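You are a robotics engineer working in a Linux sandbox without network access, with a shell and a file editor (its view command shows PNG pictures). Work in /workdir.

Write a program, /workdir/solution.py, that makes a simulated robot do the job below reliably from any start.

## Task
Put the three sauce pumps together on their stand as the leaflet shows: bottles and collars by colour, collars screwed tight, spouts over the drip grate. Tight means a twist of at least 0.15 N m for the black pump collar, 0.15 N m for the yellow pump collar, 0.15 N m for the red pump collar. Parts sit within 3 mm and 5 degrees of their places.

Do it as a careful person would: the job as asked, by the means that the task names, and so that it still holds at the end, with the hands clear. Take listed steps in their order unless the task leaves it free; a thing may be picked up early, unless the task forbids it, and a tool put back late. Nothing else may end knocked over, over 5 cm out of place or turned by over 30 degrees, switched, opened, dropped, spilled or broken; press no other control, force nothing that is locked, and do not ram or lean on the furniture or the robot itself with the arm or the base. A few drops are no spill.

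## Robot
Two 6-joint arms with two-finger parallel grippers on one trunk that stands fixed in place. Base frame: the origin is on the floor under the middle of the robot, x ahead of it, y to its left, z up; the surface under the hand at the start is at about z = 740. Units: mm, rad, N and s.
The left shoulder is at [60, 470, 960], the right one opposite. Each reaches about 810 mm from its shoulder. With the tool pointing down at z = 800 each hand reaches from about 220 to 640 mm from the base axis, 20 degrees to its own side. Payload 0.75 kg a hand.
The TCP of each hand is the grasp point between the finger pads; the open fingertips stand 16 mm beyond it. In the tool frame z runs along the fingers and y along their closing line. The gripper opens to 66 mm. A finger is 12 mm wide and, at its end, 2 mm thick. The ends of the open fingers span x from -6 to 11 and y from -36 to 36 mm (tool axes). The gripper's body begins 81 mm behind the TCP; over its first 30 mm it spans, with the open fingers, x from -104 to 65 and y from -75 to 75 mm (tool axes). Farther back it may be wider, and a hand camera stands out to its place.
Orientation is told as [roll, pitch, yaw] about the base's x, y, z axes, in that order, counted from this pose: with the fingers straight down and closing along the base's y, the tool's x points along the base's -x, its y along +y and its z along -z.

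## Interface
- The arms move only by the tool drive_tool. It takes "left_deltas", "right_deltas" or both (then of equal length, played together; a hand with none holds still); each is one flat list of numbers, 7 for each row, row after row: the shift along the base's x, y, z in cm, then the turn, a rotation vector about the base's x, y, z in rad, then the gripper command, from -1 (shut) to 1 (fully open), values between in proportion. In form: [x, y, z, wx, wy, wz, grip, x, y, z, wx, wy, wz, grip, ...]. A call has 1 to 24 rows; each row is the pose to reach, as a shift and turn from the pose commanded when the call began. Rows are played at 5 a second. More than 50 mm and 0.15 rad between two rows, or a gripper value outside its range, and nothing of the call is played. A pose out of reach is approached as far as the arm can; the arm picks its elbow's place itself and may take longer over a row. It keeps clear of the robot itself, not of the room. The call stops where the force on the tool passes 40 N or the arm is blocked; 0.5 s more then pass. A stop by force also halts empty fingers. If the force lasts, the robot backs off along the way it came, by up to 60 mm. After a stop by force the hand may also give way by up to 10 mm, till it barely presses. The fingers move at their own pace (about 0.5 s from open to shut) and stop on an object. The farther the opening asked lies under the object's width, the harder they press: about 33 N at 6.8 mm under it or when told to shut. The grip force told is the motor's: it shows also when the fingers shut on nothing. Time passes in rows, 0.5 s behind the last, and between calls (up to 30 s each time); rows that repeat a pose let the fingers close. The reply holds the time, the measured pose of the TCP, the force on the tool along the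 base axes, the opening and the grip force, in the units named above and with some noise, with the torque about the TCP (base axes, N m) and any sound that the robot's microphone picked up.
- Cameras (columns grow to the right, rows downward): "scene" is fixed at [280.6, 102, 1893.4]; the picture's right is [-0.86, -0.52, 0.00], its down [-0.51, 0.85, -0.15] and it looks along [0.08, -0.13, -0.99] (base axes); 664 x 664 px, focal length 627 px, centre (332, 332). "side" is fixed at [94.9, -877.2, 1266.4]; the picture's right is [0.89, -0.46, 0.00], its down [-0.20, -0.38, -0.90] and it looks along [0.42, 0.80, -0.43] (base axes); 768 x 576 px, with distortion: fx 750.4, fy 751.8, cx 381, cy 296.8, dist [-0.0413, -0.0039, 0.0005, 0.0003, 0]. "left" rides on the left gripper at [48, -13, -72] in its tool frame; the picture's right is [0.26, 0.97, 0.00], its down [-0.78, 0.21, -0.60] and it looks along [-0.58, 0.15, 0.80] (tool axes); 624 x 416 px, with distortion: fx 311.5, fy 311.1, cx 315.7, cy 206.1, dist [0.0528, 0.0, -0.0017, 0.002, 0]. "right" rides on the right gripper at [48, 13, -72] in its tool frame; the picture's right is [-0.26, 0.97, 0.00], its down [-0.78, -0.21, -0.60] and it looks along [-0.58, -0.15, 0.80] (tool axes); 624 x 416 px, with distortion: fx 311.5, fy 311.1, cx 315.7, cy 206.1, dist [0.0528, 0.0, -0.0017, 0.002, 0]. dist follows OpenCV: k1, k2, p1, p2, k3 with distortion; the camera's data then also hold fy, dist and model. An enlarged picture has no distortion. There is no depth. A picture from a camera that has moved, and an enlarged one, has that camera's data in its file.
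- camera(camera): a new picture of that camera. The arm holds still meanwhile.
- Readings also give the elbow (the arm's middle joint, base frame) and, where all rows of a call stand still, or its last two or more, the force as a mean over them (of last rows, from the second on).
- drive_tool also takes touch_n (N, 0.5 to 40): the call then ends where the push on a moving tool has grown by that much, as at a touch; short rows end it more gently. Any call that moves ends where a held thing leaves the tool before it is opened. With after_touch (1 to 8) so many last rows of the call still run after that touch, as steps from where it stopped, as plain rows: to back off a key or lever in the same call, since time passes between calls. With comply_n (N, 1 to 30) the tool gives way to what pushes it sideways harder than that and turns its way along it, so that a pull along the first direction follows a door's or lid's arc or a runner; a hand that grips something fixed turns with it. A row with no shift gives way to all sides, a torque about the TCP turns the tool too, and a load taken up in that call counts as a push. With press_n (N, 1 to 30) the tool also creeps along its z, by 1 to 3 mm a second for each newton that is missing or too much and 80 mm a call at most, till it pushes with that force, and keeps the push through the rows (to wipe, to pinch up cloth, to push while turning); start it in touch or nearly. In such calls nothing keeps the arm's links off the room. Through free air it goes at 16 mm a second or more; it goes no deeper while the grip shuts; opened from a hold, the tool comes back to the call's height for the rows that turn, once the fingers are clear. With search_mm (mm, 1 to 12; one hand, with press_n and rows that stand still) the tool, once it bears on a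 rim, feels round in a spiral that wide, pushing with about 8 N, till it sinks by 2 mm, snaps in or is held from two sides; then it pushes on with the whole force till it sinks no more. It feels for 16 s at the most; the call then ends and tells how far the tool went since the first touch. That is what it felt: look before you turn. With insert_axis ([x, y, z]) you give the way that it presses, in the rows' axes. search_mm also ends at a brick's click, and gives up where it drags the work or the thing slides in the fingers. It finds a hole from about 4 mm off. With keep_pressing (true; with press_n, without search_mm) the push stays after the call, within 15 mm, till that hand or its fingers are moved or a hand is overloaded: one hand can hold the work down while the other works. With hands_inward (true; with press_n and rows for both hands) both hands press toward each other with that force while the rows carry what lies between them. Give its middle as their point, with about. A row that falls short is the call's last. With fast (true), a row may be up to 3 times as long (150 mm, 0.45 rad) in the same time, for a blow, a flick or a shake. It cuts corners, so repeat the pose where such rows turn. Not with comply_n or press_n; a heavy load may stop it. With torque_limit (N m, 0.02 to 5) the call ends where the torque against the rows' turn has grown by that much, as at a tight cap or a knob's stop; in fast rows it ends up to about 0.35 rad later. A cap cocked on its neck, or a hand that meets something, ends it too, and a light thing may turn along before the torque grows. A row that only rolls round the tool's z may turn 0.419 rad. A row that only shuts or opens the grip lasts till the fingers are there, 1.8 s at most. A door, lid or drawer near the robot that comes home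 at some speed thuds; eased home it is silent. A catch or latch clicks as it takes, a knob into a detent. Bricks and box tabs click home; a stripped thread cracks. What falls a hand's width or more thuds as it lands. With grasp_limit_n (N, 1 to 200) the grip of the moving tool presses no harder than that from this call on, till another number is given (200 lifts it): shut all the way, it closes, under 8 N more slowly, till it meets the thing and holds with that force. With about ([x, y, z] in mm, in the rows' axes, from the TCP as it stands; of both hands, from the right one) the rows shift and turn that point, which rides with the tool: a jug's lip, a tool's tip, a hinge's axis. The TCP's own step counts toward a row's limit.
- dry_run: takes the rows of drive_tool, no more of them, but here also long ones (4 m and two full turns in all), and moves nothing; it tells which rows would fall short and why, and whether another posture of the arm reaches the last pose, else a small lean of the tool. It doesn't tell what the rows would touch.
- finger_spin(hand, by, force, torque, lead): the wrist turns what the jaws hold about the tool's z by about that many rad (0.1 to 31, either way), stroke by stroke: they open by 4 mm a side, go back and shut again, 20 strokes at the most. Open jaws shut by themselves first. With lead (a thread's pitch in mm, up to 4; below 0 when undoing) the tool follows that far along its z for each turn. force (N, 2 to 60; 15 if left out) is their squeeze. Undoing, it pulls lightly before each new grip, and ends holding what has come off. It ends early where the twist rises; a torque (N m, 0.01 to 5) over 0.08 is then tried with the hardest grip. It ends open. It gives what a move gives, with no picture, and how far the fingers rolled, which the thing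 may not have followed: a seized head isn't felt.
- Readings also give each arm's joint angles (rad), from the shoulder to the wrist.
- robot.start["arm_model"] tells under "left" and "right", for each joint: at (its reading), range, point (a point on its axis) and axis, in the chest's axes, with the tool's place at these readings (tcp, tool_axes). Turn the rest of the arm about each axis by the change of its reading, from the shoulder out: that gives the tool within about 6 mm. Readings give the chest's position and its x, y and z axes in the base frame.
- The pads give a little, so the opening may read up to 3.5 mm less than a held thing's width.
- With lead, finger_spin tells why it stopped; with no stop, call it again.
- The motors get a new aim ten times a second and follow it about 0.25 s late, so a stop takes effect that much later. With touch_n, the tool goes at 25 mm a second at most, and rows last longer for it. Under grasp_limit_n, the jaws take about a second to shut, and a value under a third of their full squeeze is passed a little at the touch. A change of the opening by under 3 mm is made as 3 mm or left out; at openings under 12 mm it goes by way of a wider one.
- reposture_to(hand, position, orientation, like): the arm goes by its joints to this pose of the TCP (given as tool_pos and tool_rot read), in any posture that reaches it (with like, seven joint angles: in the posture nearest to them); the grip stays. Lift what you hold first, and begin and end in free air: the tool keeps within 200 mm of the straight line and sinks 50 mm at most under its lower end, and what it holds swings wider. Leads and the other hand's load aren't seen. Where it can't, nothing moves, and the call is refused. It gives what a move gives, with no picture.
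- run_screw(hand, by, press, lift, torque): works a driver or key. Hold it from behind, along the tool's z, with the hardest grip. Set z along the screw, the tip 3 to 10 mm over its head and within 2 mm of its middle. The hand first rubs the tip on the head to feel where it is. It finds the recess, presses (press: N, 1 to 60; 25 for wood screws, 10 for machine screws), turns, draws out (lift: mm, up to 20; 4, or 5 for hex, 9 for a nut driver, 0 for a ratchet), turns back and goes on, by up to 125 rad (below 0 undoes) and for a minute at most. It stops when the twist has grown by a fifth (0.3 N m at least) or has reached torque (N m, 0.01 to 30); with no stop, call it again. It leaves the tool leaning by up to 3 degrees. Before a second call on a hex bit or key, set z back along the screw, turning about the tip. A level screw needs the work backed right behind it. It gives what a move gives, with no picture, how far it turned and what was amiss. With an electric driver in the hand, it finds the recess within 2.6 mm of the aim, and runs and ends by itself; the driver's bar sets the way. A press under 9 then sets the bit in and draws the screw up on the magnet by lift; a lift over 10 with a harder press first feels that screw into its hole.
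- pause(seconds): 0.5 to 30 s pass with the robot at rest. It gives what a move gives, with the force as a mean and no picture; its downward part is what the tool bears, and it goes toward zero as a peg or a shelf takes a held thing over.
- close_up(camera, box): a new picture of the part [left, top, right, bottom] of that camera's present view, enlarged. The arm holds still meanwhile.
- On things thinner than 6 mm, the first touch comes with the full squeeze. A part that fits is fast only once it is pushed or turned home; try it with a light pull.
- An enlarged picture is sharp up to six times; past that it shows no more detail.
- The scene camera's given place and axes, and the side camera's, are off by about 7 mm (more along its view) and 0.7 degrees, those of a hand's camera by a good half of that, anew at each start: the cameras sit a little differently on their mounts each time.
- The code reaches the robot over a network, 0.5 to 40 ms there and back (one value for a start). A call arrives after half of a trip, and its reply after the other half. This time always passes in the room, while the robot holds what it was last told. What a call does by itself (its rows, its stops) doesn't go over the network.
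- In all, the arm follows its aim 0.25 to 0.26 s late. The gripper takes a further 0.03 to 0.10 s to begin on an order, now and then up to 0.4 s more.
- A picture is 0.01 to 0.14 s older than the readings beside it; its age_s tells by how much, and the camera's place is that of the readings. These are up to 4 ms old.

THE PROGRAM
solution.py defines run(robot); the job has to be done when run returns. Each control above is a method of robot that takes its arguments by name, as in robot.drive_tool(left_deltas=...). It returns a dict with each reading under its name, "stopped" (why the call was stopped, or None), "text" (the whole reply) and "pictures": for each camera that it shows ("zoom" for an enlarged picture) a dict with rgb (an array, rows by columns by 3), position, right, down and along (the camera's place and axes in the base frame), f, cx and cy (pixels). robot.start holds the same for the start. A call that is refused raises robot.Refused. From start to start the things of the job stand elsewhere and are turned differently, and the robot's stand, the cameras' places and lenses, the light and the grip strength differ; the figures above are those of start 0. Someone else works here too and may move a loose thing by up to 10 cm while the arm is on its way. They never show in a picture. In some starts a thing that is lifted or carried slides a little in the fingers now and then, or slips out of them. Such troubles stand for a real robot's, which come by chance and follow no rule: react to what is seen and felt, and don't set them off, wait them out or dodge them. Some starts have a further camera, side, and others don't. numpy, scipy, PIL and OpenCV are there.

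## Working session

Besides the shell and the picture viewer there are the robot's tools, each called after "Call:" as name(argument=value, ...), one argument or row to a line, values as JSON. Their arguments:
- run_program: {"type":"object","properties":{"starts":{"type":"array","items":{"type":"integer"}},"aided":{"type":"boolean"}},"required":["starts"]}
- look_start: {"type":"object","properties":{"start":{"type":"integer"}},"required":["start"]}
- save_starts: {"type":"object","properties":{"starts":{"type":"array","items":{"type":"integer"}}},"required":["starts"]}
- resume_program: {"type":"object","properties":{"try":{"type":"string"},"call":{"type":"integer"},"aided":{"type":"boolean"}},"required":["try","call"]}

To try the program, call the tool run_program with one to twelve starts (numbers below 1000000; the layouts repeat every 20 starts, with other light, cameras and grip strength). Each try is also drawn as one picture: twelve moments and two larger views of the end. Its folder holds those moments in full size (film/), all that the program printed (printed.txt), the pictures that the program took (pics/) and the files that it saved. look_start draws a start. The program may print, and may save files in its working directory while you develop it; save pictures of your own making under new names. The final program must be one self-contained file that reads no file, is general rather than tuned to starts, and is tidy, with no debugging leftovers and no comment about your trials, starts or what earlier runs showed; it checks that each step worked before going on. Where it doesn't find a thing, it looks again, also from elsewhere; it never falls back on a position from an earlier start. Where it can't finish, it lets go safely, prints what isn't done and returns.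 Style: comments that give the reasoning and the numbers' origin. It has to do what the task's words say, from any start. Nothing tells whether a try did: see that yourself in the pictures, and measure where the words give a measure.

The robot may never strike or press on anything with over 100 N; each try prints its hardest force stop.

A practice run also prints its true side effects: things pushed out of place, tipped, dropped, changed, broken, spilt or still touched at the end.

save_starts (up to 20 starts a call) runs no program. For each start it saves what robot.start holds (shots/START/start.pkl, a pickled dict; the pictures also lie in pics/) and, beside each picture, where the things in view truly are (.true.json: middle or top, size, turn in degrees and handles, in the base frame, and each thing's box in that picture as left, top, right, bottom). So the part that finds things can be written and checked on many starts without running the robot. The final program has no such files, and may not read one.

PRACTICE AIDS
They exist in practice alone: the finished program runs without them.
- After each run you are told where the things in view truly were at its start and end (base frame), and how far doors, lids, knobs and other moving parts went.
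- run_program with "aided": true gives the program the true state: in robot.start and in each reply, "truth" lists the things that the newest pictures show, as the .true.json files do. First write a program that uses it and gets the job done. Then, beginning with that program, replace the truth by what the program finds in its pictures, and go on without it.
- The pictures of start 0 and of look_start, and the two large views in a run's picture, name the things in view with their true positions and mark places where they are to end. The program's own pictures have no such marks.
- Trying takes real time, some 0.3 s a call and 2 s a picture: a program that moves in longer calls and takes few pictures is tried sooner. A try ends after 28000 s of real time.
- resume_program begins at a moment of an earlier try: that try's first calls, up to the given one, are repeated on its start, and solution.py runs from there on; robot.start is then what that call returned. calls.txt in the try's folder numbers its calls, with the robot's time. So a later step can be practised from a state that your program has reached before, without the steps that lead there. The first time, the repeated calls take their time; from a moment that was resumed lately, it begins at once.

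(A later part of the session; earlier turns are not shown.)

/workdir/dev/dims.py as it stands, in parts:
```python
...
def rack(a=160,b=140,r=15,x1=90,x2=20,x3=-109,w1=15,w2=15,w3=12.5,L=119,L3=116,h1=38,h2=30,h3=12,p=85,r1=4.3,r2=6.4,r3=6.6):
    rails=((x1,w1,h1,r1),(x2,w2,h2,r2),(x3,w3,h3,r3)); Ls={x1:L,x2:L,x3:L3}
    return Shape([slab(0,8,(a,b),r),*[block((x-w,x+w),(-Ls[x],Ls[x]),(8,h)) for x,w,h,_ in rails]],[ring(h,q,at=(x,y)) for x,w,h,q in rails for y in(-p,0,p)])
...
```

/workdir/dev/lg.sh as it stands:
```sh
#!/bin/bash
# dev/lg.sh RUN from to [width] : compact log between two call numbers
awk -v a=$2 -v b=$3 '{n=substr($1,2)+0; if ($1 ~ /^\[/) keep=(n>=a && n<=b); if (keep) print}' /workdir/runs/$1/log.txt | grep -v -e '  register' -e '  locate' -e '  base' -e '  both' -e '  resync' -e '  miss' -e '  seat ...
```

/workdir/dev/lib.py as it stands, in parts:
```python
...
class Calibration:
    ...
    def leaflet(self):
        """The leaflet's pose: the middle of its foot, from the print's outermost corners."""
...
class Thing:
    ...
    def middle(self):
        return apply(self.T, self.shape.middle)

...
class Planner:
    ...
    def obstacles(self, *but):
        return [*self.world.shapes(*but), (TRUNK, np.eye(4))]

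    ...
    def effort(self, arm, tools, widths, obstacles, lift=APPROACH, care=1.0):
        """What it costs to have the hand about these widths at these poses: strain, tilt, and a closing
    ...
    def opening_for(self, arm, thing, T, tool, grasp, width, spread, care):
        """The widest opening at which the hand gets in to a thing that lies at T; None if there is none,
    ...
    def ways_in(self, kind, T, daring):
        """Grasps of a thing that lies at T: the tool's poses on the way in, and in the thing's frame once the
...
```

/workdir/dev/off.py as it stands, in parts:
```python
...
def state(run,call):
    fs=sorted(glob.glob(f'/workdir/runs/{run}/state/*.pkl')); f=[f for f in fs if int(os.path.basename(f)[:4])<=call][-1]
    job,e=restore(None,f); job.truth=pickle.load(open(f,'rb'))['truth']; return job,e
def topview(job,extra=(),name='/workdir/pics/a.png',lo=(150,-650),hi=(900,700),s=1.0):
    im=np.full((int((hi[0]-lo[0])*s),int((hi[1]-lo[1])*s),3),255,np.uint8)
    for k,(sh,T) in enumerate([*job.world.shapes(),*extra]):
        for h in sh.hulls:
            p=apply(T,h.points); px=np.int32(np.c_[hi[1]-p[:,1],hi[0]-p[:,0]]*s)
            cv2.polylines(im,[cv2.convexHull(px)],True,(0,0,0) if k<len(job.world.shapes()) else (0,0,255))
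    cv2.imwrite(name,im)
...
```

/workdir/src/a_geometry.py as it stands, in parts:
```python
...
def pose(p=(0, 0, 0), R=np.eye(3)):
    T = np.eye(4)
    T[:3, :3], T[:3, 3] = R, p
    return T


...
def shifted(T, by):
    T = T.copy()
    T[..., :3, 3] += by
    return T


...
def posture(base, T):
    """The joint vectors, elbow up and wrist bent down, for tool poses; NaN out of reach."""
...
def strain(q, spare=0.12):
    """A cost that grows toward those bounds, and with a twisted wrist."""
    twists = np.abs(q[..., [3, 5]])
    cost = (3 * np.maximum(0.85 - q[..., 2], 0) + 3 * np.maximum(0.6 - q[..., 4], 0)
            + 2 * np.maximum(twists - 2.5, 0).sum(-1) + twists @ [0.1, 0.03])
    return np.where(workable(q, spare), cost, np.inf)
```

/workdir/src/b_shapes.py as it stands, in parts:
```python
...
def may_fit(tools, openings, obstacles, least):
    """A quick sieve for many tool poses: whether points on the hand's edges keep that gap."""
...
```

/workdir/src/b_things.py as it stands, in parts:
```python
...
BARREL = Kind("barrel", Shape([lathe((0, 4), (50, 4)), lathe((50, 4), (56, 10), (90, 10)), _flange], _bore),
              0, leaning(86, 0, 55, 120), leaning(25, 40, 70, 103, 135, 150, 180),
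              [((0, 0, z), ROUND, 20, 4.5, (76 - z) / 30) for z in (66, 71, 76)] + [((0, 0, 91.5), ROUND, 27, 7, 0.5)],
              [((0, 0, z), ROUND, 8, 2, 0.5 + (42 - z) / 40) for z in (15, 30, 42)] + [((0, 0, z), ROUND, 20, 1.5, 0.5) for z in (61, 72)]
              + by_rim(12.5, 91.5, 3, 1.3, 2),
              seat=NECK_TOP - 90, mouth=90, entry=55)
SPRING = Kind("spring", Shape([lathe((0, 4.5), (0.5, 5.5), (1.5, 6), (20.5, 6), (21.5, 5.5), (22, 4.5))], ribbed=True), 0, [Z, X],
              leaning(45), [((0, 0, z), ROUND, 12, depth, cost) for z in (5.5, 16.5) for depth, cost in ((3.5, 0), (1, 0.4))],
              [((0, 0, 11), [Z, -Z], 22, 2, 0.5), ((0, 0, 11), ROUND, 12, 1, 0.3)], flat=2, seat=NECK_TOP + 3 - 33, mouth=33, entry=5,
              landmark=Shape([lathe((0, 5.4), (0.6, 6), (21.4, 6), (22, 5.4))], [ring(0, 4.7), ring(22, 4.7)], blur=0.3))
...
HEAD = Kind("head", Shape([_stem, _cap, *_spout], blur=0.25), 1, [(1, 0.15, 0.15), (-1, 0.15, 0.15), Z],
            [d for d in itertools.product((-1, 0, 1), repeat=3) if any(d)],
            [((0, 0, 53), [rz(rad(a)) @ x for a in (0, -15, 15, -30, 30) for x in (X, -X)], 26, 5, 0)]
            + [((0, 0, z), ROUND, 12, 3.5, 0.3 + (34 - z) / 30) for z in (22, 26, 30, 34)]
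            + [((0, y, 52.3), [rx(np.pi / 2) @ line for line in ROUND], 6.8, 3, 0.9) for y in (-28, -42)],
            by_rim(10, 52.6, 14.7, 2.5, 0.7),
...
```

```bash
cd /workdir/dev; cat > t11.py <<'EOF'
from off import *
import time
job,_=state('058_start153',623)
w=job.world
for p in w.parts:
    if p.kind in (BARREL,HEAD,SPRING): print(p.name,p.fitted,None if p.T is None else (p.middle.round(), p.T[:3,2].round(2)))
print(w.rack.T.round(2), {h:a.base for h,a in job.arms.items()})
topview(job,lo=(400,-500),hi=(850,100),s=2.0)
print(glob.glob('/workdir/runs/058_start153/state/*'))
EOF
python3 t11.py; ./lg.sh 058_start153 623 800 220 | head -80; cat ../src/b_things.py
```

```text
barrel False (array([ 672., -125.,  754.]), array([ 1.  , -0.07, -0.  ]))
barrel True (array([399.,  58., 805.]), array([ 0., -0.,  1.]))
barrel True (array([399., 143., 805.]), array([ 0., -0.,  1.]))
head False (array([ 376., -215.,  755.]), array([-0.94, -0.34,  0.  ]))
head False (array([ 459., -236.,  758.]), array([ 0.76, -0.63,  0.17]))
head False (array([ 502., -248.,  790.]), array([ 0.65, -0.76,  0.03]))
spring False (array([ 455., -173.,  758.]), array([ 0.45, -0.75, -0.5 ]))
spring False (array([ 362., -285.,  760.]), array([ 0.12, -0.34,  0.93]))
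spring False (array([418., -89., 759.]), array([-0.06, -0.02,  1.  ]))
[[   1.      0.      0.    516.98]
 [  -0.      1.     -0.   -213.28]
 [  -0.      0.      1.    740.06]
 [   0.      0.      0.      1.  ]] {'left': array([ 62.5 , 474.35, 961.67]), 'right': array([  62.37, -471.06,  960.52])}
['/workdir/runs/058_start153/state/0453_bottle-red.pkl', '/workdir/runs/058_start153/state/0389_bottle-yellow.pkl', '/workdir/runs/058_start153/state/0136_gutter-None.pkl', '/workdir/runs/058_start153/state/0043_take_stock.pkl', '/workdir/runs/058_start153/state/0213_in.pkl', '/workdir/runs/058_start153/state/0499_in.pkl', '/workdir/runs/058_start153/state/0220_grate-None.pkl', '/workdir/runs/058_start153/state/0023_prepare.pkl', '/workdir/runs/058_start153/state/0384_in.pkl', '/workdir/runs/058_start153/state/0241_above.pkl', '/workdir/runs/058_start153/state/0129_in.pkl', '/workdir/runs/058_start153/state/0445_in.pkl', '/workdir/runs/058_start153/state/0615_barrel-yellow.pkl', '/workdir/runs/058_start153/state/0353_above.pkl', '/workdir/runs/058_start153/state/0189_above.pkl', '/workdir/runs/058_start153/state/0286_bottle-black.pkl', '/workdir/runs/058_start153/state/0471_above.pkl', '/workdir/runs/058_start153/state/0505_barrel-black.pkl', '/workdir/runs/058_start153/state/0410_above.pkl', '/workdir/runs/058_start153/state/0277_in.pkl', '/workdir/runs/058_start153/state/0568_above.pkl', '/workdir/runs/058_start153/state/0096_above.pkl', '/workdir/runs/058_start153/state/0609_in.pkl']
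[623] identify [0.58 0.58 0.52 0.52 0.51 0.51 0.51 0.51]
[623] look barrel right 2 0.58 [ 673.97 -126.33 752.07] [ 1. -0.06 -0. ] [ 1.54 -1.82 -1.7 90.69 -5.97 -0.12]
[623] tie [-1.48 1.52 1.59] 0.62 [ 2.37 -1.06 0.52]
[623] TROUBLE fit_part no hand can take the barrel as it lies ['fit_part', 'advance', 'fetch', 'regrasp', 'hindrance']
[641] survey stand:0.61 rack:0.75 board:0.5 black collar:0.69 yellow collar:0.78 red collar:0.83 barrel:0.62 head:0.46 head:0.36 head:0.43 spring:0.84 spring:0.76 spring:0.76
[641] plans [None]
[648] identify [0.52 0.52 0.47 0.47 0.47 0.47 0.46 0.46]
[648] look barrel right 2 0.52 [ 672.94 -124.97 753.32] [ 1. -0.07 -0. ] [ 0.46 -0.02 -0.47 90.69 -5.93 -0.34]
[648] tie [-0.45 0.13 0.21] 0.62 [0.88 0.47 1.16]
[648] TROUBLE fit_part no hand can take the barrel as it lies ['fit_part', 'advance', 'fetch', 'regrasp', 'hindrance']
[665] survey stand:0.61 rack:0.75 board:0.5 black collar:0.69 yellow collar:0.78 red collar:0.83 barrel:0.62 head:0.46 head:0.36 head:0.43 spring:0.84 spring:0.76 spring:0.76
[665] plans [None]
[672] identify [0.51 0.51 0.45 0.45 0.45 0.45 0.44 0.44]
[672] look barrel right 2 0.51 [ 673.55 -124.87 752.6 ] [ 1. -0.06 0. ] [ 1.06 -0.06 -0.99 90.69 -5.96 0.01]
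[672] tie [-1.02 0.01 0.88] 0.61 [0.43 0.6 1.24]
[672] TROUBLE fit_part no hand can take the barrel as it lies ['fit_part', 'advance', 'fetch', 'regrasp', 'hindrance']
[689] survey stand:0.61 rack:0.75 board:0.5 black collar:0.69 yellow collar:0.78 red collar:0.83 barrel:0.61 head:0.46 head:0.36 head:0.43 spring:0.84 spring:0.76 spring:0.76
[689] plans [None]
[696] identify [0.58 0.58 0.51 0.51 0.5 0.5 0.5 0.5 ]
[696] look barrel right 2 0.58 [ 671.7 -124.35 752.54] [ 1. -0.06 0. ] [-0.84 0.41 -1.04 90.69 -5.87 0.23]
[696] tie [ 0.83 -0.55 0.84] 0.62 [-0.59 0.6 1.59]
[696] TROUBLE fit_part no hand can take the barrel as it lies ['fit_part', 'advance', 'fetch', 'regrasp', 'hindrance']
[712] survey stand:0.61 rack:0.75 board:0.5 black collar:0.69 yellow collar:0.78 red collar:0.83 barrel:0.62 head:0.46 head:0.36 head:0.43 spring:0.84 spring:0.76 spring:0.76
[712] plans [None]
[720] identify [0.56 0.56 0.49 0.49 0.49 0.49 0.49 0.49]
[720] look barrel right 2 0.56 [ 672.18 -125.18 753.71] [ 1. -0.06 0. ] [-0.34 -0.21 0.26 90.7 -5.8 0.23]
[720] tie [ 0.32 0.26 -0.38] 0.62 [0.24 0.05 1.93]
[720] TROUBLE fit_part no hand can take the barrel as it lies ['fit_part', 'advance', 'fetch', 'regrasp', 'hindrance']
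[737] survey stand:0.61 rack:0.75 board:0.5 black collar:0.69 yellow collar:0.78 red collar:0.83 barrel:0.62 head:0.46 head:0.36 head:0.43 spring:0.84 spring:0.76 spring:0.76
[737] plans [None]
[744] identify [0.52 0.51 0.46 0.45 0.45 0.44 0.44 0.44]
[744] look barrel right 2 0.52 [ 673.22 -124.79 752.47] [ 1. -0.06 0. ] [ 0.71 0.09 -0.86 90.7 -5.76 0.4 ]
[744] tie [-0.66 -0.14 0.85] 0.61 [0.56 0.32 1.78]
[744] TROUBLE fit_part no hand can take the barrel as it lies ['fit_part', 'advance', 'fetch', 'regrasp', 'hindrance']
[744] GIVEUP 
[748] END [('barrel', 'red'), ('spring', 'black'), ('spring', 'yellow'), ('spring', 'red'), ('collar', 'black'), ('collar', 'yellow'), ('collar', 'red'), ('head', 'black'), ('head', 'yellow'), ('head', 'red')]


# ---------------------------------------------------------------------------
# The things of the job, with the sizes measured in enlarged pictures of them.
# Each has its origin under its middle, and z up as it stands when fitted.
# ---------------------------------------------------------------------------

ROUND = [rz(a) @ Y for a in np.arange(36) * np.pi / 18]  # closing lines across something round


class Kind:
    """symmetry is how often the shape repeats in a turn about z (0: it is round).
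    A rest is a direction of the thing that may point up as it lies about; odd rests are rarer.
    The first rests, flat in number, are those on the bare table.
    A grip is a point, the closing lines through it, the width there, how far the fingertips
    go beyond the point, and a cost. Odd grips only serve to lay a thing down better.
    seat is the height of the fitted thing over the table, mouth how far above that it meets
    the opening that it goes into, and entry how deep it must be in before it is let go.
    The landmark is the part of the shape whose edges are trusted in a close look, the token a
    part that the thing it goes into cannot be mistaken for, and the body what fingers meet."""

    def __init__(self, name, shape, symmetry, rests, odd_rests=(), grips=(), odd_grips=(), flat=1, seat=0.0, mouth=0.0, entry=0.0,
                 landmark=None, token=None, body=None):
        self.name, self.shape, self.symmetry, self.rests, self.odd_rests = name, shape, symmetry, rests, odd_rests
        self.landmark, self.token, self.body = landmark or shape, token or shape, body or shape
        self.grips, self.odd_grips = grips, odd_grips
        self.flat, self.seat, self.mouth, self.entry = flat, seat, mouth, entry

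    @functools.cache
    def grasps(self, odd=False):
        """The tool's poses in the thing's frame, pointed in steps of 10 degrees about each closing
        line, and for each of them the width and the cost. Those are left out in which the
        hand would meet another part of the thing first."""
        poses, numbers, own = [], [], [(self.body, np.eye(4))]
        for point, lines, width, depth, cost in [*self.grips, *self.odd_grips * odd]:
            for a in np.arange(36) * np.pi / 18:
                for y in lines:
                    R = frame(y, Z if abs(y[2]) < 0.9 else Y)[:, [1, 2, 0]] @ ry(a)
                    T = pose(point + R @ (Z * depth - TIP), R)
                    if self.symmetry or lines is not ROUND or y is lines[0]:  # else it is the same all round
                        free = clearance(gripper(T, width + 1), own, 0, -np.inf) >= 0
                    if free:
                        poses.append(T)
                        numbers.append((width, cost))
        return np.array(poses), *np.transpose(numbers)

    def turns(self, free=False):
        """The turns about z that leave it as it is; if free, any."""
        count = 18 if free or not self.symmetry else self.symmetry
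        turns = np.array([pose(R=rz(2 * np.pi * k / count)) for k in range(count)])
        if self.shape.ribbed:  # a spring may also go in end for end
            return np.vstack([turns, turns @ pose(2 * self.shape.middle, rx(np.pi))])
        return turns


def by_rim(radius, z, thickness, depth, cost):
    """Grips all round a disc, with the fingers on its two faces."""
    return [(line * radius + Z * z, [Z, -Z], thickness, depth, cost) for line in ROUND[::2]]


def leaning(*degrees):
    return [ry(rad(d)) @ Z for d in degrees]


POCKETS = {"black": (-85, 28.5), "yellow": (0, 28.5), "red": (85, 28.5)}  # as on the leaflet and the labels
PLATE, BLOCK_TOP, GUTTER_Y, NECK_TOP = 6.0, 34.0, -43.5, 108.0
PITCH, THREAD = 3.0, 6.0  # a collar laid on its neck goes down 6 mm in two turns

# The plate and the gutter's frame are bright metal, whose highlights shift their edges.
_block = slab(PLATE, BLOCK_TOP, (128, 37), 5, (0, 28.5))
_pockets = [ring(BLOCK_TOP, 4.7, (28, 28), at) for at in POCKETS.values()]
_frame = [block((-114.5, 114.5), (GUTTER_Y + 19 * s, GUTTER_Y + 21.5 * s), (PLATE, 10)) for s in (1, -1)]
_frame += [block((112 * s, 114.5 * s), (GUTTER_Y - 19, GUTTER_Y + 19), (PLATE, 10)) for s in (1, -1)]
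_walls = [block((-128, 128), ys, (PLATE, BLOCK_TOP)) for ys in ((-8.5, 0.5), (56.5, 65.5))]
_walls += [block(xs, (0, 57), (PLATE, BLOCK_TOP)) for xs in ((-128, -113), (-57, -28), (28, 57), (113, 128))]
_plate = block((-130, 130), (-67, 67), (0, PLATE))
STAND = Kind("stand", Shape([_plate, _block, *_frame], _pockets), 1, [Z],
             grips=[((x, y, z), [X, -X], 29, 4, (z - 24) / 10 + abs(y - 28.5) / 50)
                    for x in (-42.5, 42.5) for y in (17, 28.5, 40) for z in (24, 28)],
             landmark=Shape([_block], _pockets), body=Shape([_plate, *_walls, *_frame]))

# The gutter's long edges fit anywhere along its length; only its ends tell where it is.
_gutter = functools.partial(Shape, [np.vstack([ring(0, 2, (110.1, 17.1)), slab(1, 16, (111, 18), 3), ring(17, 2, (110.1, 17.1))])],
                            [ring(17, 1.5, (108.4, 15.4))], blur=0.4)
GUTTER = Kind("gutter", _gutter(), 2, [Z], [Y],
              [((0, 0, 13), [Y, -Y], 36, 3.5, 0)],
              [((x, 0, z), lines, width, 2.5, 0.5 + abs(x) / 50) for x in (-35, 0, 35)
               for z, lines, width in ((13, [Y, -Y], 36), (4, [Y, -Y], 36), (8.5, [Z, -Z], 17))],
              seat=PLATE, mouth=4, entry=3.5, landmark=_gutter(sides=0.3), token=_gutter(sides=0))

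_knob, _holes = slab(3, 21, (12, 4), 1.2), [ring(3, 6, at=(28 * k, 0)) for k in (-3, -2, -1, 1, 2, 3)]
GRATE = Kind("grate", Shape([slab(0, 3, (107, 14), 3), _knob], _holes), 2, [Z], [(0, 0.87, -0.5), (0, 0.42, 0.9)],
             [((0, 0, 13), [Y, -Y], 10, 5, 0)], [((0, 0, 14), [X, -X], 24, 3, 0.5)],
             seat=PLATE + 12, mouth=5, entry=3, token=Shape([_knob], _holes))

BOTTLE = Kind("bottle", Shape(
    [np.vstack([ring(0, 6.5, (25, 25)), slab(2.5, 81.5, (27.5, 27.5), 8), ring(84.5, 8, (22, 22))]),
     lathe((82, 14.5), (102, 14.5))], [ring(102, 10.75)]), 4, [Z, X],
    [rz(a) @ up for up in leaning(10) for a in np.arange(8) * np.pi / 4] + leaning(84, 96),
    [((0, 0, 68), [X, Y, -X, -Y], 55, 6, 0), ((0, 0, 94), ROUND, 29, 5, 0.6)],
    [((0, 0, z), [X, Y, -X, -Y], 55, 4, 0.5) for z in (30, 50, 74)], flat=2, seat=PLATE, mouth=28, entry=12)

_flange, _bore = lathe((90, 13.5), (93, 13.5)), [ring(93, 6.65)]
FLANGE = Shape([_flange], _bore)
BARREL = Kind("barrel", Shape([lathe((0, 4), (50, 4)), lathe((50, 4), (56, 10), (90, 10)), _flange], _bore),
              0, leaning(86, 0, 55, 120), leaning(25, 40, 70, 103, 135, 150, 180),
              [((0, 0, z), ROUND, 20, 4.5, (76 - z) / 30) for z in (66, 71, 76)] + [((0, 0, 91.5), ROUND, 27, 7, 0.5)],
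              [((0, 0, z), ROUND, 8, 2, 0.5 + (42 - z) / 40) for z in (15, 30, 42)] + [((0, 0, z), ROUND, 20, 1.5, 0.5) for z in (61, 72)]
              + by_rim(12.5, 91.5, 3, 1.3, 2),
              seat=NECK_TOP - 90, mouth=90, entry=55)

SPRING = Kind("spring", Shape([lathe((0, 4.5), (0.5, 5.5), (1.5, 6), (20.5, 6), (21.5, 5.5), (22, 4.5))], ribbed=True), 0, [Z, X],
              leaning(45), [((0, 0, z), ROUND, 12, depth, cost) for z in (5.5, 16.5) for depth, cost in ((3.5, 0), (1, 0.4))],
              [((0, 0, 11), [Z, -Z], 22, 2, 0.5), ((0, 0, 11), ROUND, 12, 1, 0.3)], flat=2, seat=NECK_TOP + 3 - 33, mouth=33, entry=5,
              landmark=Shape([lathe((0, 5.4), (0.6, 6), (21.4, 6), (22, 5.4))], [ring(0, 4.7), ring(22, 4.7)], blur=0.3))

COLLAR = Kind("collar", Shape([lathe((0, 18.6), (17, 18.6)), lathe((17, 9.7), (24, 9.7))],
                              [ring(24, 6.5), ring(0, 15)]), 0, [Z], [X, -Z, *leaning(15)],
              [((0, 0, 10), ROUND, 37.2, 5, 0)], [((0, 0, 21), ROUND, 19.4, 2, 0.5)], seat=NECK_TOP + 3 - 14, mouth=14, entry=7)

COLLAR_FROM_ABOVE = Shape([lathe((0, 18.1), (17, 18.1)), lathe((17, 9.7), (24, 9.7))], blur=0.25)  # its flutes blur into this

# The spout points along -y, as it does on the stand.
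_stem, _cap = lathe((0, 4.8), (1.2, 6), (45.3, 6)), lathe((45.3, 11.8), (46.5, 13), (58.8, 13), (60, 11.8))
_spout = [rod((0, -10, 52.3), (0, -62, 52.3), 3.4), rod((0, -62, 52.3), (0, -69.4, 43.4), 3.4)]
CAP, SPOUT, CAP_FACE = Shape([_cap], blur=0.25), Shape(_spout, blur=0.25), Shape([lathe((59.9, 11), (60, 11))])
HEAD = Kind("head", Shape([_stem, _cap, *_spout], blur=0.25), 1, [(1, 0.15, 0.15), (-1, 0.15, 0.15), Z],
            [d for d in itertools.product((-1, 0, 1), repeat=3) if any(d)],
            [((0, 0, 53), [rz(rad(a)) @ x for a in (0, -15, 15, -30, 30) for x in (X, -X)], 26, 5, 0)]
            + [((0, 0, z), ROUND, 12, 3.5, 0.3 + (34 - z) / 30) for z in (22, 26, 30, 34)]
            + [((0, y, 52.3), [rx(np.pi / 2) @ line for line in ROUND], 6.8, 3, 0.9) for y in (-28, -42)],
            by_rim(10, 52.6, 14.7, 2.5, 0.7),
            flat=2, seat=SPRING.seat + 22, mouth=21, entry=6)

LONG = GUTTER, GRATE

BOARD = Kind("board", Shape([slab(0, 8, (160, 135), 14.5)]), 2, [Z])

_rails = ((90, 15, 38, 4.3), (20, 15, 30, 6.4), (-109, 12.5, 12, 6.4))  # x, half width, top, holes' radius
RACK = Kind("rack", Shape(
    [slab(0, 8, (160, 135), 14.5)] + [block((x - w, x + w), (-115, 115), (8, top)) for x, w, top, _ in _rails],
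    [ring(top, r, at=(x, y)) for x, _, top, r in _rails for y in (-85, 0, 85)]), 1, [Z])

# An A3 sheet that leans back at 60 degrees on a prop; the origin is the middle of its foot.
LEAFLET = Kind("leaflet", Shape([np.vstack([block((0, 220), (-220, 220), [0]), block([149], (-220, 220), [257])])]), 1, [Z])
```

View /workdir/runs/058_start153/show/0744_look.jpg

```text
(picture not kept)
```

```bash
cd /workdir/dev; cat ../src/a_geometry.py | sed -n 60,185p; cat ../src/b_shapes.py | sed -n 85,170p; cat > t11.py <<'EOF'
from off import *
import time
job,_=state('058_start153',623)
w=job.world; P=job.planner
b=[p for p in w.parts if p.kind is BARREL and not p.fitted][0]
b.T=pose([0,0,0]) @ b.T
b.T=shifted(b.T,np.array([672.5,-125,753])-b.middle)
print(w.leaflet.T.round(2))
around=P.obstacles(b)
arm=job.arms['right']
for daring,care in ((False,1),(True,1),(True,.5),(True,.25)):
    tools,grasps,widths,spreads,own=P.ways_in(BARREL,b.T,daring)
    q=posture(arm.base,tools)
    s=np.isfinite(strain(q,0.16*care-0.04))&np.isfinite(own)
    mf=s.copy(); mf[s]=may_fit(tools[s],spreads[s]+4.5,around,3*care-2)
    e=P.effort(arm,tools,spreads,around,care=care)+own
    print(daring,care,len(tools),'reach',s.sum(),'mayfit',mf.sum(),'effort',np.isfinite(e).sum())
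    for name,m in (('mf',mf),('e',np.isfinite(e))):
        ok=[]
        for g in np.where(m)[0][:400]:
            o=P.opening_for(arm,b,b.T,tools[g],grasps[g],widths[g],spreads[g],care)
            if o: ok.append(g)
        print('  ',name,len(ok))
        for g in ok[:6]: print('     ',grasps[g][:3,3].round(),tools[g][:3,2].round(2),tools[g][:3,1].round(2),q[g].round(2),widths[g])
EOF
time python3 t11.py
```

```text
def pose(p=(0, 0, 0), R=np.eye(3)):
    T = np.eye(4)
    T[:3, :3], T[:3, 3] = R, p
    return T


def inverse(T):
    return pose(-T[:3, :3].T @ T[:3, 3], T[:3, :3].T)


def apply(T, points):
    return np.asarray(points) @ T[:3, :3].T + T[:3, 3]


def shifted(T, by):
    T = T.copy()
    T[..., :3, 3] += by
    return T


def backed(T, distance):
    """A tool pose drawn back along the fingers."""
    return shifted(T, -distance * T[..., :3, 2])


def nudged(T, step):
    """T shifted by step[:3] and turned about its own origin by step[3:] (base axes)."""
    return pose(T[:3, 3] + step[:3], rotation(step[3:]) @ T[:3, :3])


def turn_about(point, R):
    return pose(point - R @ point, R)


def gap(A, B):
    """The step that takes pose A to pose B."""
    return np.r_[B[:3, 3] - A[:3, 3], rotvec(B[:3, :3] @ A[:3, :3].T)]


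def frame(z, x):
    """Axes with this z, and with x as near to the given one as can be."""
    z = unit(z)
    y = unit(np.cross(z, x))
    return np.stack([np.cross(y, z), y, z], -1)


def angle(a, b):
    return np.arccos(np.clip(unit(a) @ unit(b), -1, 1))


def heading(v):
    return np.arctan2(v[1], v[0])


def wrap(a, period=2 * np.pi):
    return (a + period / 2) % period - period / 2


# ---------------------------------------------------------------------------
# Kinematics. The lengths and ranges are those of robot.start["arm_model"].
# Joint vectors leave out the fixed third reading, and the left arm's mirrored
# joints are negated, so that one set of formulas serves both arms.
# ---------------------------------------------------------------------------

SIDE = {"left": 1, "right": -1}
MIRROR = {"left": np.array([-1, 1, 1, -1, 1, -1]), "right": np.ones(6)}
SHOULDER = {hand: np.array([60.0, 470.0 * s, 960.0]) for hand, s in SIDE.items()}
UPPER_ARM = np.array([59.55, 0.0, 300.0])
FOREARM, HAND = 300.0, 199.8
# The waist could turn farther, but past 1.95 rad the arm would meet the mast behind it.
LOWEST = np.array([-1.85, -1.815, 0.035, -3.054, -1.833, -3.054])
HIGHEST = np.array([1.85, 1.222, 3.107, 3.054, 2.199, 3.054])
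WRIST_TO_TOOL = ry(np.pi / 2)


def links(base, q):
    """The poses of the forearm (at the elbow, x along it) and of the tool, for a shoulder at base."""
    R = rz(q[0]) @ ry(q[1])
    forearm = pose(base + R @ UPPER_ARM, R @ ry(q[2] - np.pi / 2))
    R = forearm[:3, :3] @ rx(q[3]) @ ry(q[4]) @ rx(q[5])
    return forearm, pose(apply(forearm, X * FOREARM) + R[:, 0] * HAND, R @ WRIST_TO_TOOL)


def forward(base, q):
    return links(base, q)[1]


def posture(base, T):
    """The joint vectors, elbow up and wrist bent down, for tool poses; NaN out of reach."""
    wrist = T[..., :3, 3] - T[..., :3, 2] * HAND - base
    out, span, upper = norm(wrist[..., :2], axis=-1), norm(wrist, axis=-1), norm(UPPER_ARM)
    span = np.where((span > 60) & (span < upper + FOREARM - 1), span, np.nan)
    rise = np.arctan2(wrist[..., 2], out) + np.arccos((upper**2 + span**2 - FOREARM**2) / (2 * upper * span))
    pitch = np.arctan2(upper * np.sin(rise) - wrist[..., 2], out - upper * np.cos(rise))
    waist, shoulder = np.arctan2(wrist[..., 1], wrist[..., 0]), np.arctan2(UPPER_ARM[2], UPPER_ARM[0]) - rise
    along = np.stack([np.cos(waist) * np.cos(pitch), np.sin(waist) * np.cos(pitch), -np.sin(pitch)], -1)
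    across = np.stack([-np.sin(waist), np.cos(waist), 0 * waist], -1)
    M = np.stack([along, across, np.cross(along, across)], -2) @ T[..., :3, :3] @ WRIST_TO_TOOL.T
    return np.stack([waist, shoulder, pitch - shoulder + np.pi / 2, np.arctan2(M[..., 1, 0], -M[..., 2, 0]),
                     np.arccos(np.clip(M[..., 0, 0], -1, 1)), np.arctan2(M[..., 0, 1], M[..., 0, 2])], -1)


def posture_near(base, T, like):
    return like + wrap(posture(base, T) - like)


def jacobian(q, point=(0, 0, 0)):
    """How a point of the tool shifts, and how the tool turns, with each joint."""
    T = forward(0, q) @ pose(point)
    return np.column_stack([gap(T, forward(0, q + 1e-5 * d) @ pose(point)) / 1e-5 for d in np.eye(6)])


def workable(q, spare=0.08):
    """Inside the ranges, and clear of the stretched elbow and of the straight wrist,
    where small moves of the tool need large ones of the joints."""
    return (np.all((q > LOWEST + spare) & (q < HIGHEST - spare), -1)
            & (q[..., 2] > 0.36 + spare) & (q[..., 4] > 0.17 + spare))


def strain(q, spare=0.12):
    """A cost that grows toward those bounds, and with a twisted wrist."""
    twists = np.abs(q[..., [3, 5]])
    cost = (3 * np.maximum(0.85 - q[..., 2], 0) + 3 * np.maximum(0.6 - q[..., 4], 0)
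            + 2 * np.maximum(twists - 2.5, 0).sum(-1) + twists @ [0.1, 0.03])
    return np.where(workable(q, spare), cost, np.inf)
        heights = points @ self.planes[:, :3].T + self.planes[:, 3]
        return np.maximum.reduceat(heights, self.firsts, axis=-1).min(-1)

    def hides(self, eye, points, grown=-0.3):
        """Whether the solids, grown by so much, stand between the eye and each point."""
        rate = (points - eye) @ self.planes[:, :3].T
        at = (grown - self.planes[:, :3] @ eye - self.planes[:, 3]) / np.where(rate == 0, 1e-9, rate)
        enter = np.maximum.reduceat(np.where(rate < 0, at, 0), self.firsts, axis=1)
        leave = np.minimum.reduceat(np.where(rate < 0, 1, at), self.firsts, axis=1)
        return (enter < np.minimum(leave, 1)).any(1)

    def showing(self, eye):
        """The running length, as seen from there, of the edges that face the eye or bound the shape."""
        a, b, first, second = self.edges.transpose(1, 0, 2)
        sight = unit(eye - a)
        facing = (first * sight).sum(1) > 0, (second * sight).sum(1) > 0
        return np.cumsum(self.weights * norm(np.cross(b - a, sight), axis=1) * ((facing[0] != facing[1]) | (self.sharp & facing[0])))

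    def outline(self, eye, count):
        """Points and directions of the edges that show from there, evenly spread as seen."""
        a, b, ends = self.edges[:, 0], self.edges[:, 1], self.showing(eye)
        at = (np.arange(count) + 0.5) * ends[-1] / count
        which = np.searchsorted(ends, at)
        starts = np.r_[0, ends][which]
        along = (b - a)[which]
        points = a[which] + along * ((at - starts) / (ends[which] - starts))[:, None]
        seen = ~self.hides(eye, points)
        return points[seen], unit(along[seen])


def lowest(shape, T):
    return (T[..., 2, None, :3] * shape.corners).sum(-1).min(-1) + T[..., 2, 3]


def clearance(moving, obstacles, enough=10.0, floor=TABLE):
    """The least gap between two lists of shapes with poses, or to the table; at most enough."""
    least, radii = enough, np.array([other.radius for other, _ in obstacles])
    middles = np.reshape([place[:3, :3] @ other.middle + place[:3, 3] for other, place in obstacles], (-1, 3))
    for shape, T in moving:
        least = min(least, (shape.corners @ T[2, :3]).min() + T[2, 3] - floor)
        back = inverse(T)
        beyond = norm(np.maximum(np.abs(apply(back, middles) - shape.middle) - shape.half, 0), axis=1) - radii
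        for other, place in itertools.compress(obstacles, beyond < max(least, 0)):
            into = back @ place
            pairs = (shape, other, into), (other, shape, inverse(into))
            if all(np.all(np.abs(apply(M, b.middle) - a.middle) < a.half + np.abs(M[:3, :3]) @ b.half + least) for a, b, M in pairs):
                for a, b, M in pairs:
                    points = apply(M, b.skin)
                    points = points[np.all(np.abs(points - a.middle) < a.half + max(least, 0), axis=1)]
                    least = min(least, a.distance(points).min(initial=least))
    return least


# The hand in its tool frame, as measured in pictures of it: a finger, which tapers to its tip,
# and the slide's housing with the camera, the block opposite that, and the wrist.
TIP = np.array([2.0, 0.0, 16.0])
_tip, _root = block((-5, 9), (0, 2.5), [16]), block((-24, 31), (7, 31), [-62])
_edges = [np.vstack([_tip + (_root - _tip) * share for share in (0, 0.12, 0.3, 0.55, 1)]) * [1, s, 1] for s in (1, -1)]
FINGERS = [Shape([points]) for points in _edges]
PALM = Shape([block((-35, 37), (-76, 76), (-112, -62)), block((36, 68), (-28, 28), (-110, -74)),
              block((-112, -35), (-33, 33), (-140, -82)), block((-45, 45), (-40, 40), (-235, -112))])
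ARM_TUBE = Shape([block((-30, FOREARM + 30), (-38, 38), (-35, 35))])
TRUNK = Shape([block((-300, 180), (-610, 610), (780, 845))])  # the platform that carries the arms, with 12 mm to spare


def fingers(T, opening):
    return [(finger, shifted(T, T[:3, 1] * s * opening / 2)) for finger, s in zip(FINGERS, (1, -1))]


def gripper(T, opening):
    return [*fingers(T, opening), (PALM, T)]


def may_fit(tools, openings, obstacles, least):
    """A quick sieve for many tool poses: whether points on the hand's edges keep that gap."""
    if len(tools) > 3000:  # in portions, to save memory
        return np.concatenate([may_fit(tools[k:k + 3000], openings[k:k + 3000], obstacles, least) for k in range(0, len(tools), 3000)])
    sides = np.repeat([Y / 2, -Y / 2, 0 * Y], [*map(len, _edges), len(PALM.corners)], 0)
    points = (np.vstack([*_edges, PALM.corners]) + openings[:, None, None] * sides) @ tools[:, :3, :3].transpose(0, 2, 1) + tools[:, None, :3, 3]
    good = points[..., 2].min(1) >= TABLE + least
    for shape, T in obstacles:
        near = np.flatnonzero(good & (norm(tools[:, :3, 3] - apply(T, shape.middle), axis=1) < shape.radius + 190))
        local = apply(inverse(T), points[near])
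        rows, columns = np.nonzero(np.all(np.abs(local - shape.middle) < shape.half + least, -1))
        good[near[rows[shape.distance(local[rows, columns]) < least]]] = False
    return good
[[  1.    -0.     0.   722.26]
 [  0.     1.     0.    86.66]
 [ -0.     0.     1.   740.  ]
 [  0.     0.     0.     1.  ]]
False 1 3672 reach 0 mayfit 0 effort 0
   mf 0
   e 0
True 1 60000 reach 668 mayfit 0 effort 0
   mf 0
   e 0
True 0.5 60000 reach 2248 mayfit 10 effort 9
   mf 0
   e 0
True 0.25 60000 reach 3376 mayfit 40 effort 39
   mf 3
      [-2. 14. 27.] [ 0.45  0.15 -0.88] [0.01 0.98 0.17] [ 0.56  1.19  0.64 -0.15  0.84  0.69] 8.0
      [-2. 12. 53.] [ 0.51  0.29 -0.81] [-0.26  0.95  0.17] [0.5  1.2  0.66 0.02 0.66 0.28] 20.0
      [-2. 12. 23.] [ 0.49  0.12 -0.87] [-0.07 -0.98 -0.17] [ 0.58  1.16  0.71 -0.24  0.79 -2.32] 8.0
   e 3
      [-2. 14. 27.] [ 0.45  0.15 -0.88] [0.01 0.98 0.17] [ 0.56  1.19  0.64 -0.15  0.84  0.69] 8.0
      [-2. 12. 53.] [ 0.51  0.29 -0.81] [-0.26  0.95  0.17] [0.5  1.2  0.66 0.02 0.66 0.28] 20.0
      [-2. 12. 23.] [ 0.49  0.12 -0.87] [-0.07 -0.98 -0.17] [ 0.58  1.16  0.71 -0.24  0.79 -2.32] 8.0
real	0m3.456s
user	0m3.926s
sys	0m0.121s
```

Call:
resume_program(
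  try="058_start150",
  call=1379,
  aided=true,
)

```text
start 150: the program ran to its end; ended at 2043 s after 83 calls; force stops 0; side effects: none; picture: runs/059_start150/film.png
truly, at the start (base frame, mm): sauce stand middle [437.0, 41.0, 757.0], turned -125.0 degrees; black sauce bottle middle [597.0, 331.0, 799.0], turned 86.0 degrees; pump barrel middle [607.0, -383.0, 757.0], turned 180.0 degrees; pump spring middle [437.0, -298.0, 759.0], turned -129.0 degrees; pump head middle [466.0, -178.0, 777.0], turned -89.0 degrees; yellow sauce bottle middle [619.0, 212.0, 799.0], turned 134.0 degrees; pump barrel middle [596.0, -261.0, 757.0], turned 175.0 degrees; pump spring middle [349.0, -324.0, 759.0], turned -84.0 degrees; pump head middle [449.0, -231.0, 755.0], turned -141.0 degrees; red sauce bottle middle [545.0, 448.0, 799.0], turned 103.0 degrees; pump barrel middle [649.0, -214.0, 753.0], turned 135.0 degrees; pump spring middle [300.0, -324.0, 751.0], turned -9.0 degrees; pump head middle [464.0, -421.0, 751.0], turned -39.0 degrees; drip gutter middle [422.0, 407.0, 756.0], turned -89.0 degrees; drip grate middle [343.0, 340.0, 758.0], turned -90.0 degrees; black pump collar middle [430.0, 243.0, 760.0], turned 20.0 degrees
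truly, at the end (base frame, mm): sauce stand middle [385.0, 49.0, 757.0], turned -125.0 degrees; black sauce bottle middle [457.0, 102.0, 797.0], turned 55.0 degrees; pump barrel middle [458.0, 102.0, 804.0], turned -97.0 degrees; pump spring middle [459.0, 103.0, 829.0], turned 149.0 degrees; pump head middle [432.0, 120.0, 867.0], turned -125.0 degrees; yellow sauce bottle middle [408.0, 32.0, 797.0], turned 145.0 degrees; pump barrel middle [409.0, 32.0, 804.0], turned 176.0 degrees; pump spring middle [359.0, -37.0, 829.0], turned -69.0 degrees; pump head middle [384.0, 50.0, 869.0], turned -126.0 degrees; red sauce bottle middle [360.0, -38.0, 797.0], turned 55.0 degrees; pump barrel middle [359.0, -37.0, 804.0], turned -156.0 degrees; pump spring middle [408.0, 33.0, 829.0], turned 141.0 degrees; pump head middle [335.0, -21.0, 868.0], turned -124.0 degrees; drip gutter middle [349.0, 72.0, 754.0], turned -125.0 degrees; drip grate middle [348.0, 72.0, 767.0], turned -125.0 degrees; black pump collar middle [457.0, 102.0, 849.0], turned -9.0 degrees
```

```bash
ls /workdir/runs | tail -3
```

```text
058_start158
058_start159
059_start150
```

```bash
cd /workdir; cat runs/059_start150/log.txt | cut -c1-200; cat runs/059_start150/printed.txt | tail -5; ls runs/059_start150/show runs/059_start150/film; ls -la --time-style=full-iso runs/059_start150/show | head -20
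```

```text
[1380 t1959 c3] check head spout black 0.57 0.7 6.8 [6.58 1.56] TRUE [([-85.1, -2.2, 127.0], -1.0, 6), ([-1.1, -2.0, 127.0], -2.0, 6), ([86.6, -1.6, 128.0], 1.0, 3)]
[1381 t1959 c3] check head spout yellow 0.56 2.5 6.0 [5.95 0.05] TRUE [([-85.1, -2.2, 127.0], -1.0, 6), ([-1.1, -2.0, 127.0], -2.0, 6), ([86.6, -1.6, 128.0], 1.0, 3)]
[1382 t1959 c4] check head spout red 0.54 0.1 3.7 [3.44 1.36] TRUE [([-85.1, -2.2, 127.0], -1.0, 6), ([-1.1, -2.0, 127.0], -2.0, 6), ([86.6, -1.6, 128.0], 1.0, 3)]
[1383 t1959 c4] check head spout black 0.56 0.7 6.7 [6.53 1.54] TRUE [([-85.1, -2.2, 127.0], -1.0, 6), ([-1.1, -2.0, 127.0], -2.0, 6), ([86.6, -1.6, 128.0], 1.0, 3)]
[1386 t1967 c5]   register left black bottle 0.6 [-4.88 -2.87  0.84] [-0.24  0.05 -0.34]
[1386 t1967 c5]   register left black collar 0.36 [ 0.23 -0.09  0.01] [ 0. -0.  0.]
[1386 t1967 c5]   locate head [0.69 0.69] [-1.75  0.87  2.34 -1.   -1.53 -0.23]
[1386 t1967 c5]   cap 0.69 [2.34] 0.0 False
[1401 t1980 c5]   pushed -20.0 [ 0.38 -0.68  0.2 ] 14.5
[1413 t1989 c5]   centred [-0.09 -0.59 -0.42] 8.6
[1418 t1998 c5] check head spout black 0.56 -0.6 3.8 [3.57 1.16] TRUE [([-84.3, -1.7, 128.0], 1.0, 3), ([-1.1, -2.0, 127.0], -2.0, 6), ([86.0, -0.8, 128.0], 1.0, 3)]
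[1418 t1998 c5] CHECKPOINT head-black 1418
[1419 t1998 c6] check head spout yellow 0.56 2.7 5.9 [5.93 0.04] TRUE [([-84.3, -1.7, 128.0], 1.0, 3), ([-1.1, -2.0, 127.0], -2.0, 6), ([86.0, -0.8, 128.0], 1.0, 3)]
[1420 t2000 c6]   resync left [-0.2 -0.2 -0.3] [ -1.09 -16.99  -1.67   0.13   4.87  -2.02]
[1423 t2007 c6]   register left yellow bottle 0.68 [-0.1  -0.34 -1.85] [-0.1  -0.36  0.14]
[1423 t2007 c6]   register left yellow collar 0.42 [ 0.08  0.36 -0.01] [ 0. -0. -0.]
[1423 t2007 c6]   locate head [0.74 0.74] [-1.79  1.23  0.19 -1.32 -1.3   0.14]
[1423 t2007 c6]   cap 0.74 [0.19] 0.04 False
[1438 t2019 c6]   pushed -19.5 [0.43 0.06 0.03] 13.9
[1451 t2029 c6]   centred [-0.24 -0.89  0.01] 9.6
[1456 t2038 c7] check head spout yellow 0.57 1.8 0.9 [ 0.89 -0.01] TRUE [([-85.1, -2.2, 127.0], 0.0, 6), ([-0.2, -1.4, 129.0], -1.0, 1), ([86.0, -0.8, 128.0], 1.0, 3)]
[1456 t2038 c7] CHECKPOINT head-yellow 1456
[1457 t2038 c8] check head spout black 0.55 -0.5 8.4 [8.33 0.86] TRUE [([-85.1, -2.2, 127.0], 0.0, 6), ([-0.2, -1.4, 129.0], -1.0, 1), ([86.0, -0.8, 128.0], 1.0, 3)]
[1458 t2038 c8] check head spout yellow 0.57 1.8 0.9 [ 0.87 -0.02] TRUE [([-85.1, -2.2, 127.0], 0.0, 6), ([-0.2, -1.4, 129.0], -1.0, 1), ([86.0, -0.8, 128.0], 1.0, 3)]
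[1459 t2038 c9] check head spout red 0.55 -0.3 3.4 [3.38 0.49] TRUE [([-85.1, -2.2, 127.0], 0.0, 6), ([-0.2, -1.4, 129.0], -1.0, 1), ([86.0, -0.8, 128.0], 1.0, 3)]
[1461 t2043 c9] END [('head', 'black')]
runs/059_start150/film:
00_0s.png
01_81s.png
02_139s.png
03_198s.png
04_312s.png
05_487s.png
06_753s.png
07_986s.png
08_1215s.png
09_1421s.png
10_1751s.png
11_2043s.png

runs/059_start150/show:
1380_spout.jpg
1380_spout.pkl
1381_spout.jpg
1381_spout.pkl
1382_spout.jpg
1382_spout.pkl
1383_spout.jpg
1383_spout.pkl
1386_locate.jpg
1386_locate.pkl
1418_spout.jpg
1418_spout.pkl
1419_spout.jpg
1419_spout.pkl
1423_locate.jpg
1423_locate.pkl
1456_spout.jpg
1456_spout.pkl
1457_spout.jpg
1457_spout.pkl
1458_spout.jpg
1458_spout.pkl
1459_spout.jpg
1459_spout.pkl
total 7472
drwxr-xr-x 2 agent agent   4096 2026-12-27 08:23:16.537182035 +0000 .
drwxr-xr-x 6 agent agent   4096 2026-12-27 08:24:33.885185297 +0000 ..
-rw-r--r-- 1 agent agent  74028 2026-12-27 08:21:02.053176362 +0000 1380_spout.jpg
-rw-r--r-- 1 agent agent 587126 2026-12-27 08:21:02.071829536 +0000 1380_spout.pkl
-rw-r--r-- 1 agent agent  86415 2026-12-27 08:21:04.121176450 +0000 1381_spout.jpg
-rw-r--r-- 1 agent agent 613517 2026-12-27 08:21:04.138251314 +0000 1381_spout.pkl
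-rw-r--r-- 1 agent agent  80084 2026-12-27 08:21:06.100144467 +0000 1382_spout.jpg
-rw-r--r-- 1 agent agent 590107 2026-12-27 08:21:06.118268010 +0000 1382_spout.pkl
-rw-r--r-- 1 agent agent  74060 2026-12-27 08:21:08.077176617 +0000 1383_spout.jpg
-rw-r--r-- 1 agent agent 587043 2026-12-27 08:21:08.094695334 +0000 1383_spout.pkl
-rw-r--r-- 1 agent agent  46978 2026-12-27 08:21:16.727073708 +0000 1386_locate.jpg
-rw-r--r-- 1 agent agent 345803 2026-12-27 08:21:16.737914816 +0000 1386_locate.pkl
-rw-r--r-- 1 agent agent  73966 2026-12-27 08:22:05.522434999 +0000 1418_spout.jpg
-rw-r--r-- 1 agent agent 587816 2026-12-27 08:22:05.541047972 +0000 1418_spout.pkl
-rw-r--r-- 1 agent agent  86485 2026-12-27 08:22:07.702722309 +0000 1419_spout.jpg
-rw-r--r-- 1 agent agent 614140 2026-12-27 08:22:07.720631961 +0000 1419_spout.pkl
-rw-r--r-- 1 agent agent  49594 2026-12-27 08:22:15.930671554 +0000 1423_locate.jpg
-rw-r--r-- 1 agent agent 348209 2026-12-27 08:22:15.941179479 +0000 1423_locate.pkl
-rw-r--r-- 1 agent agent  86503 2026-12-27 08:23:10.158984611 +0000 1456_spout.jpg
```

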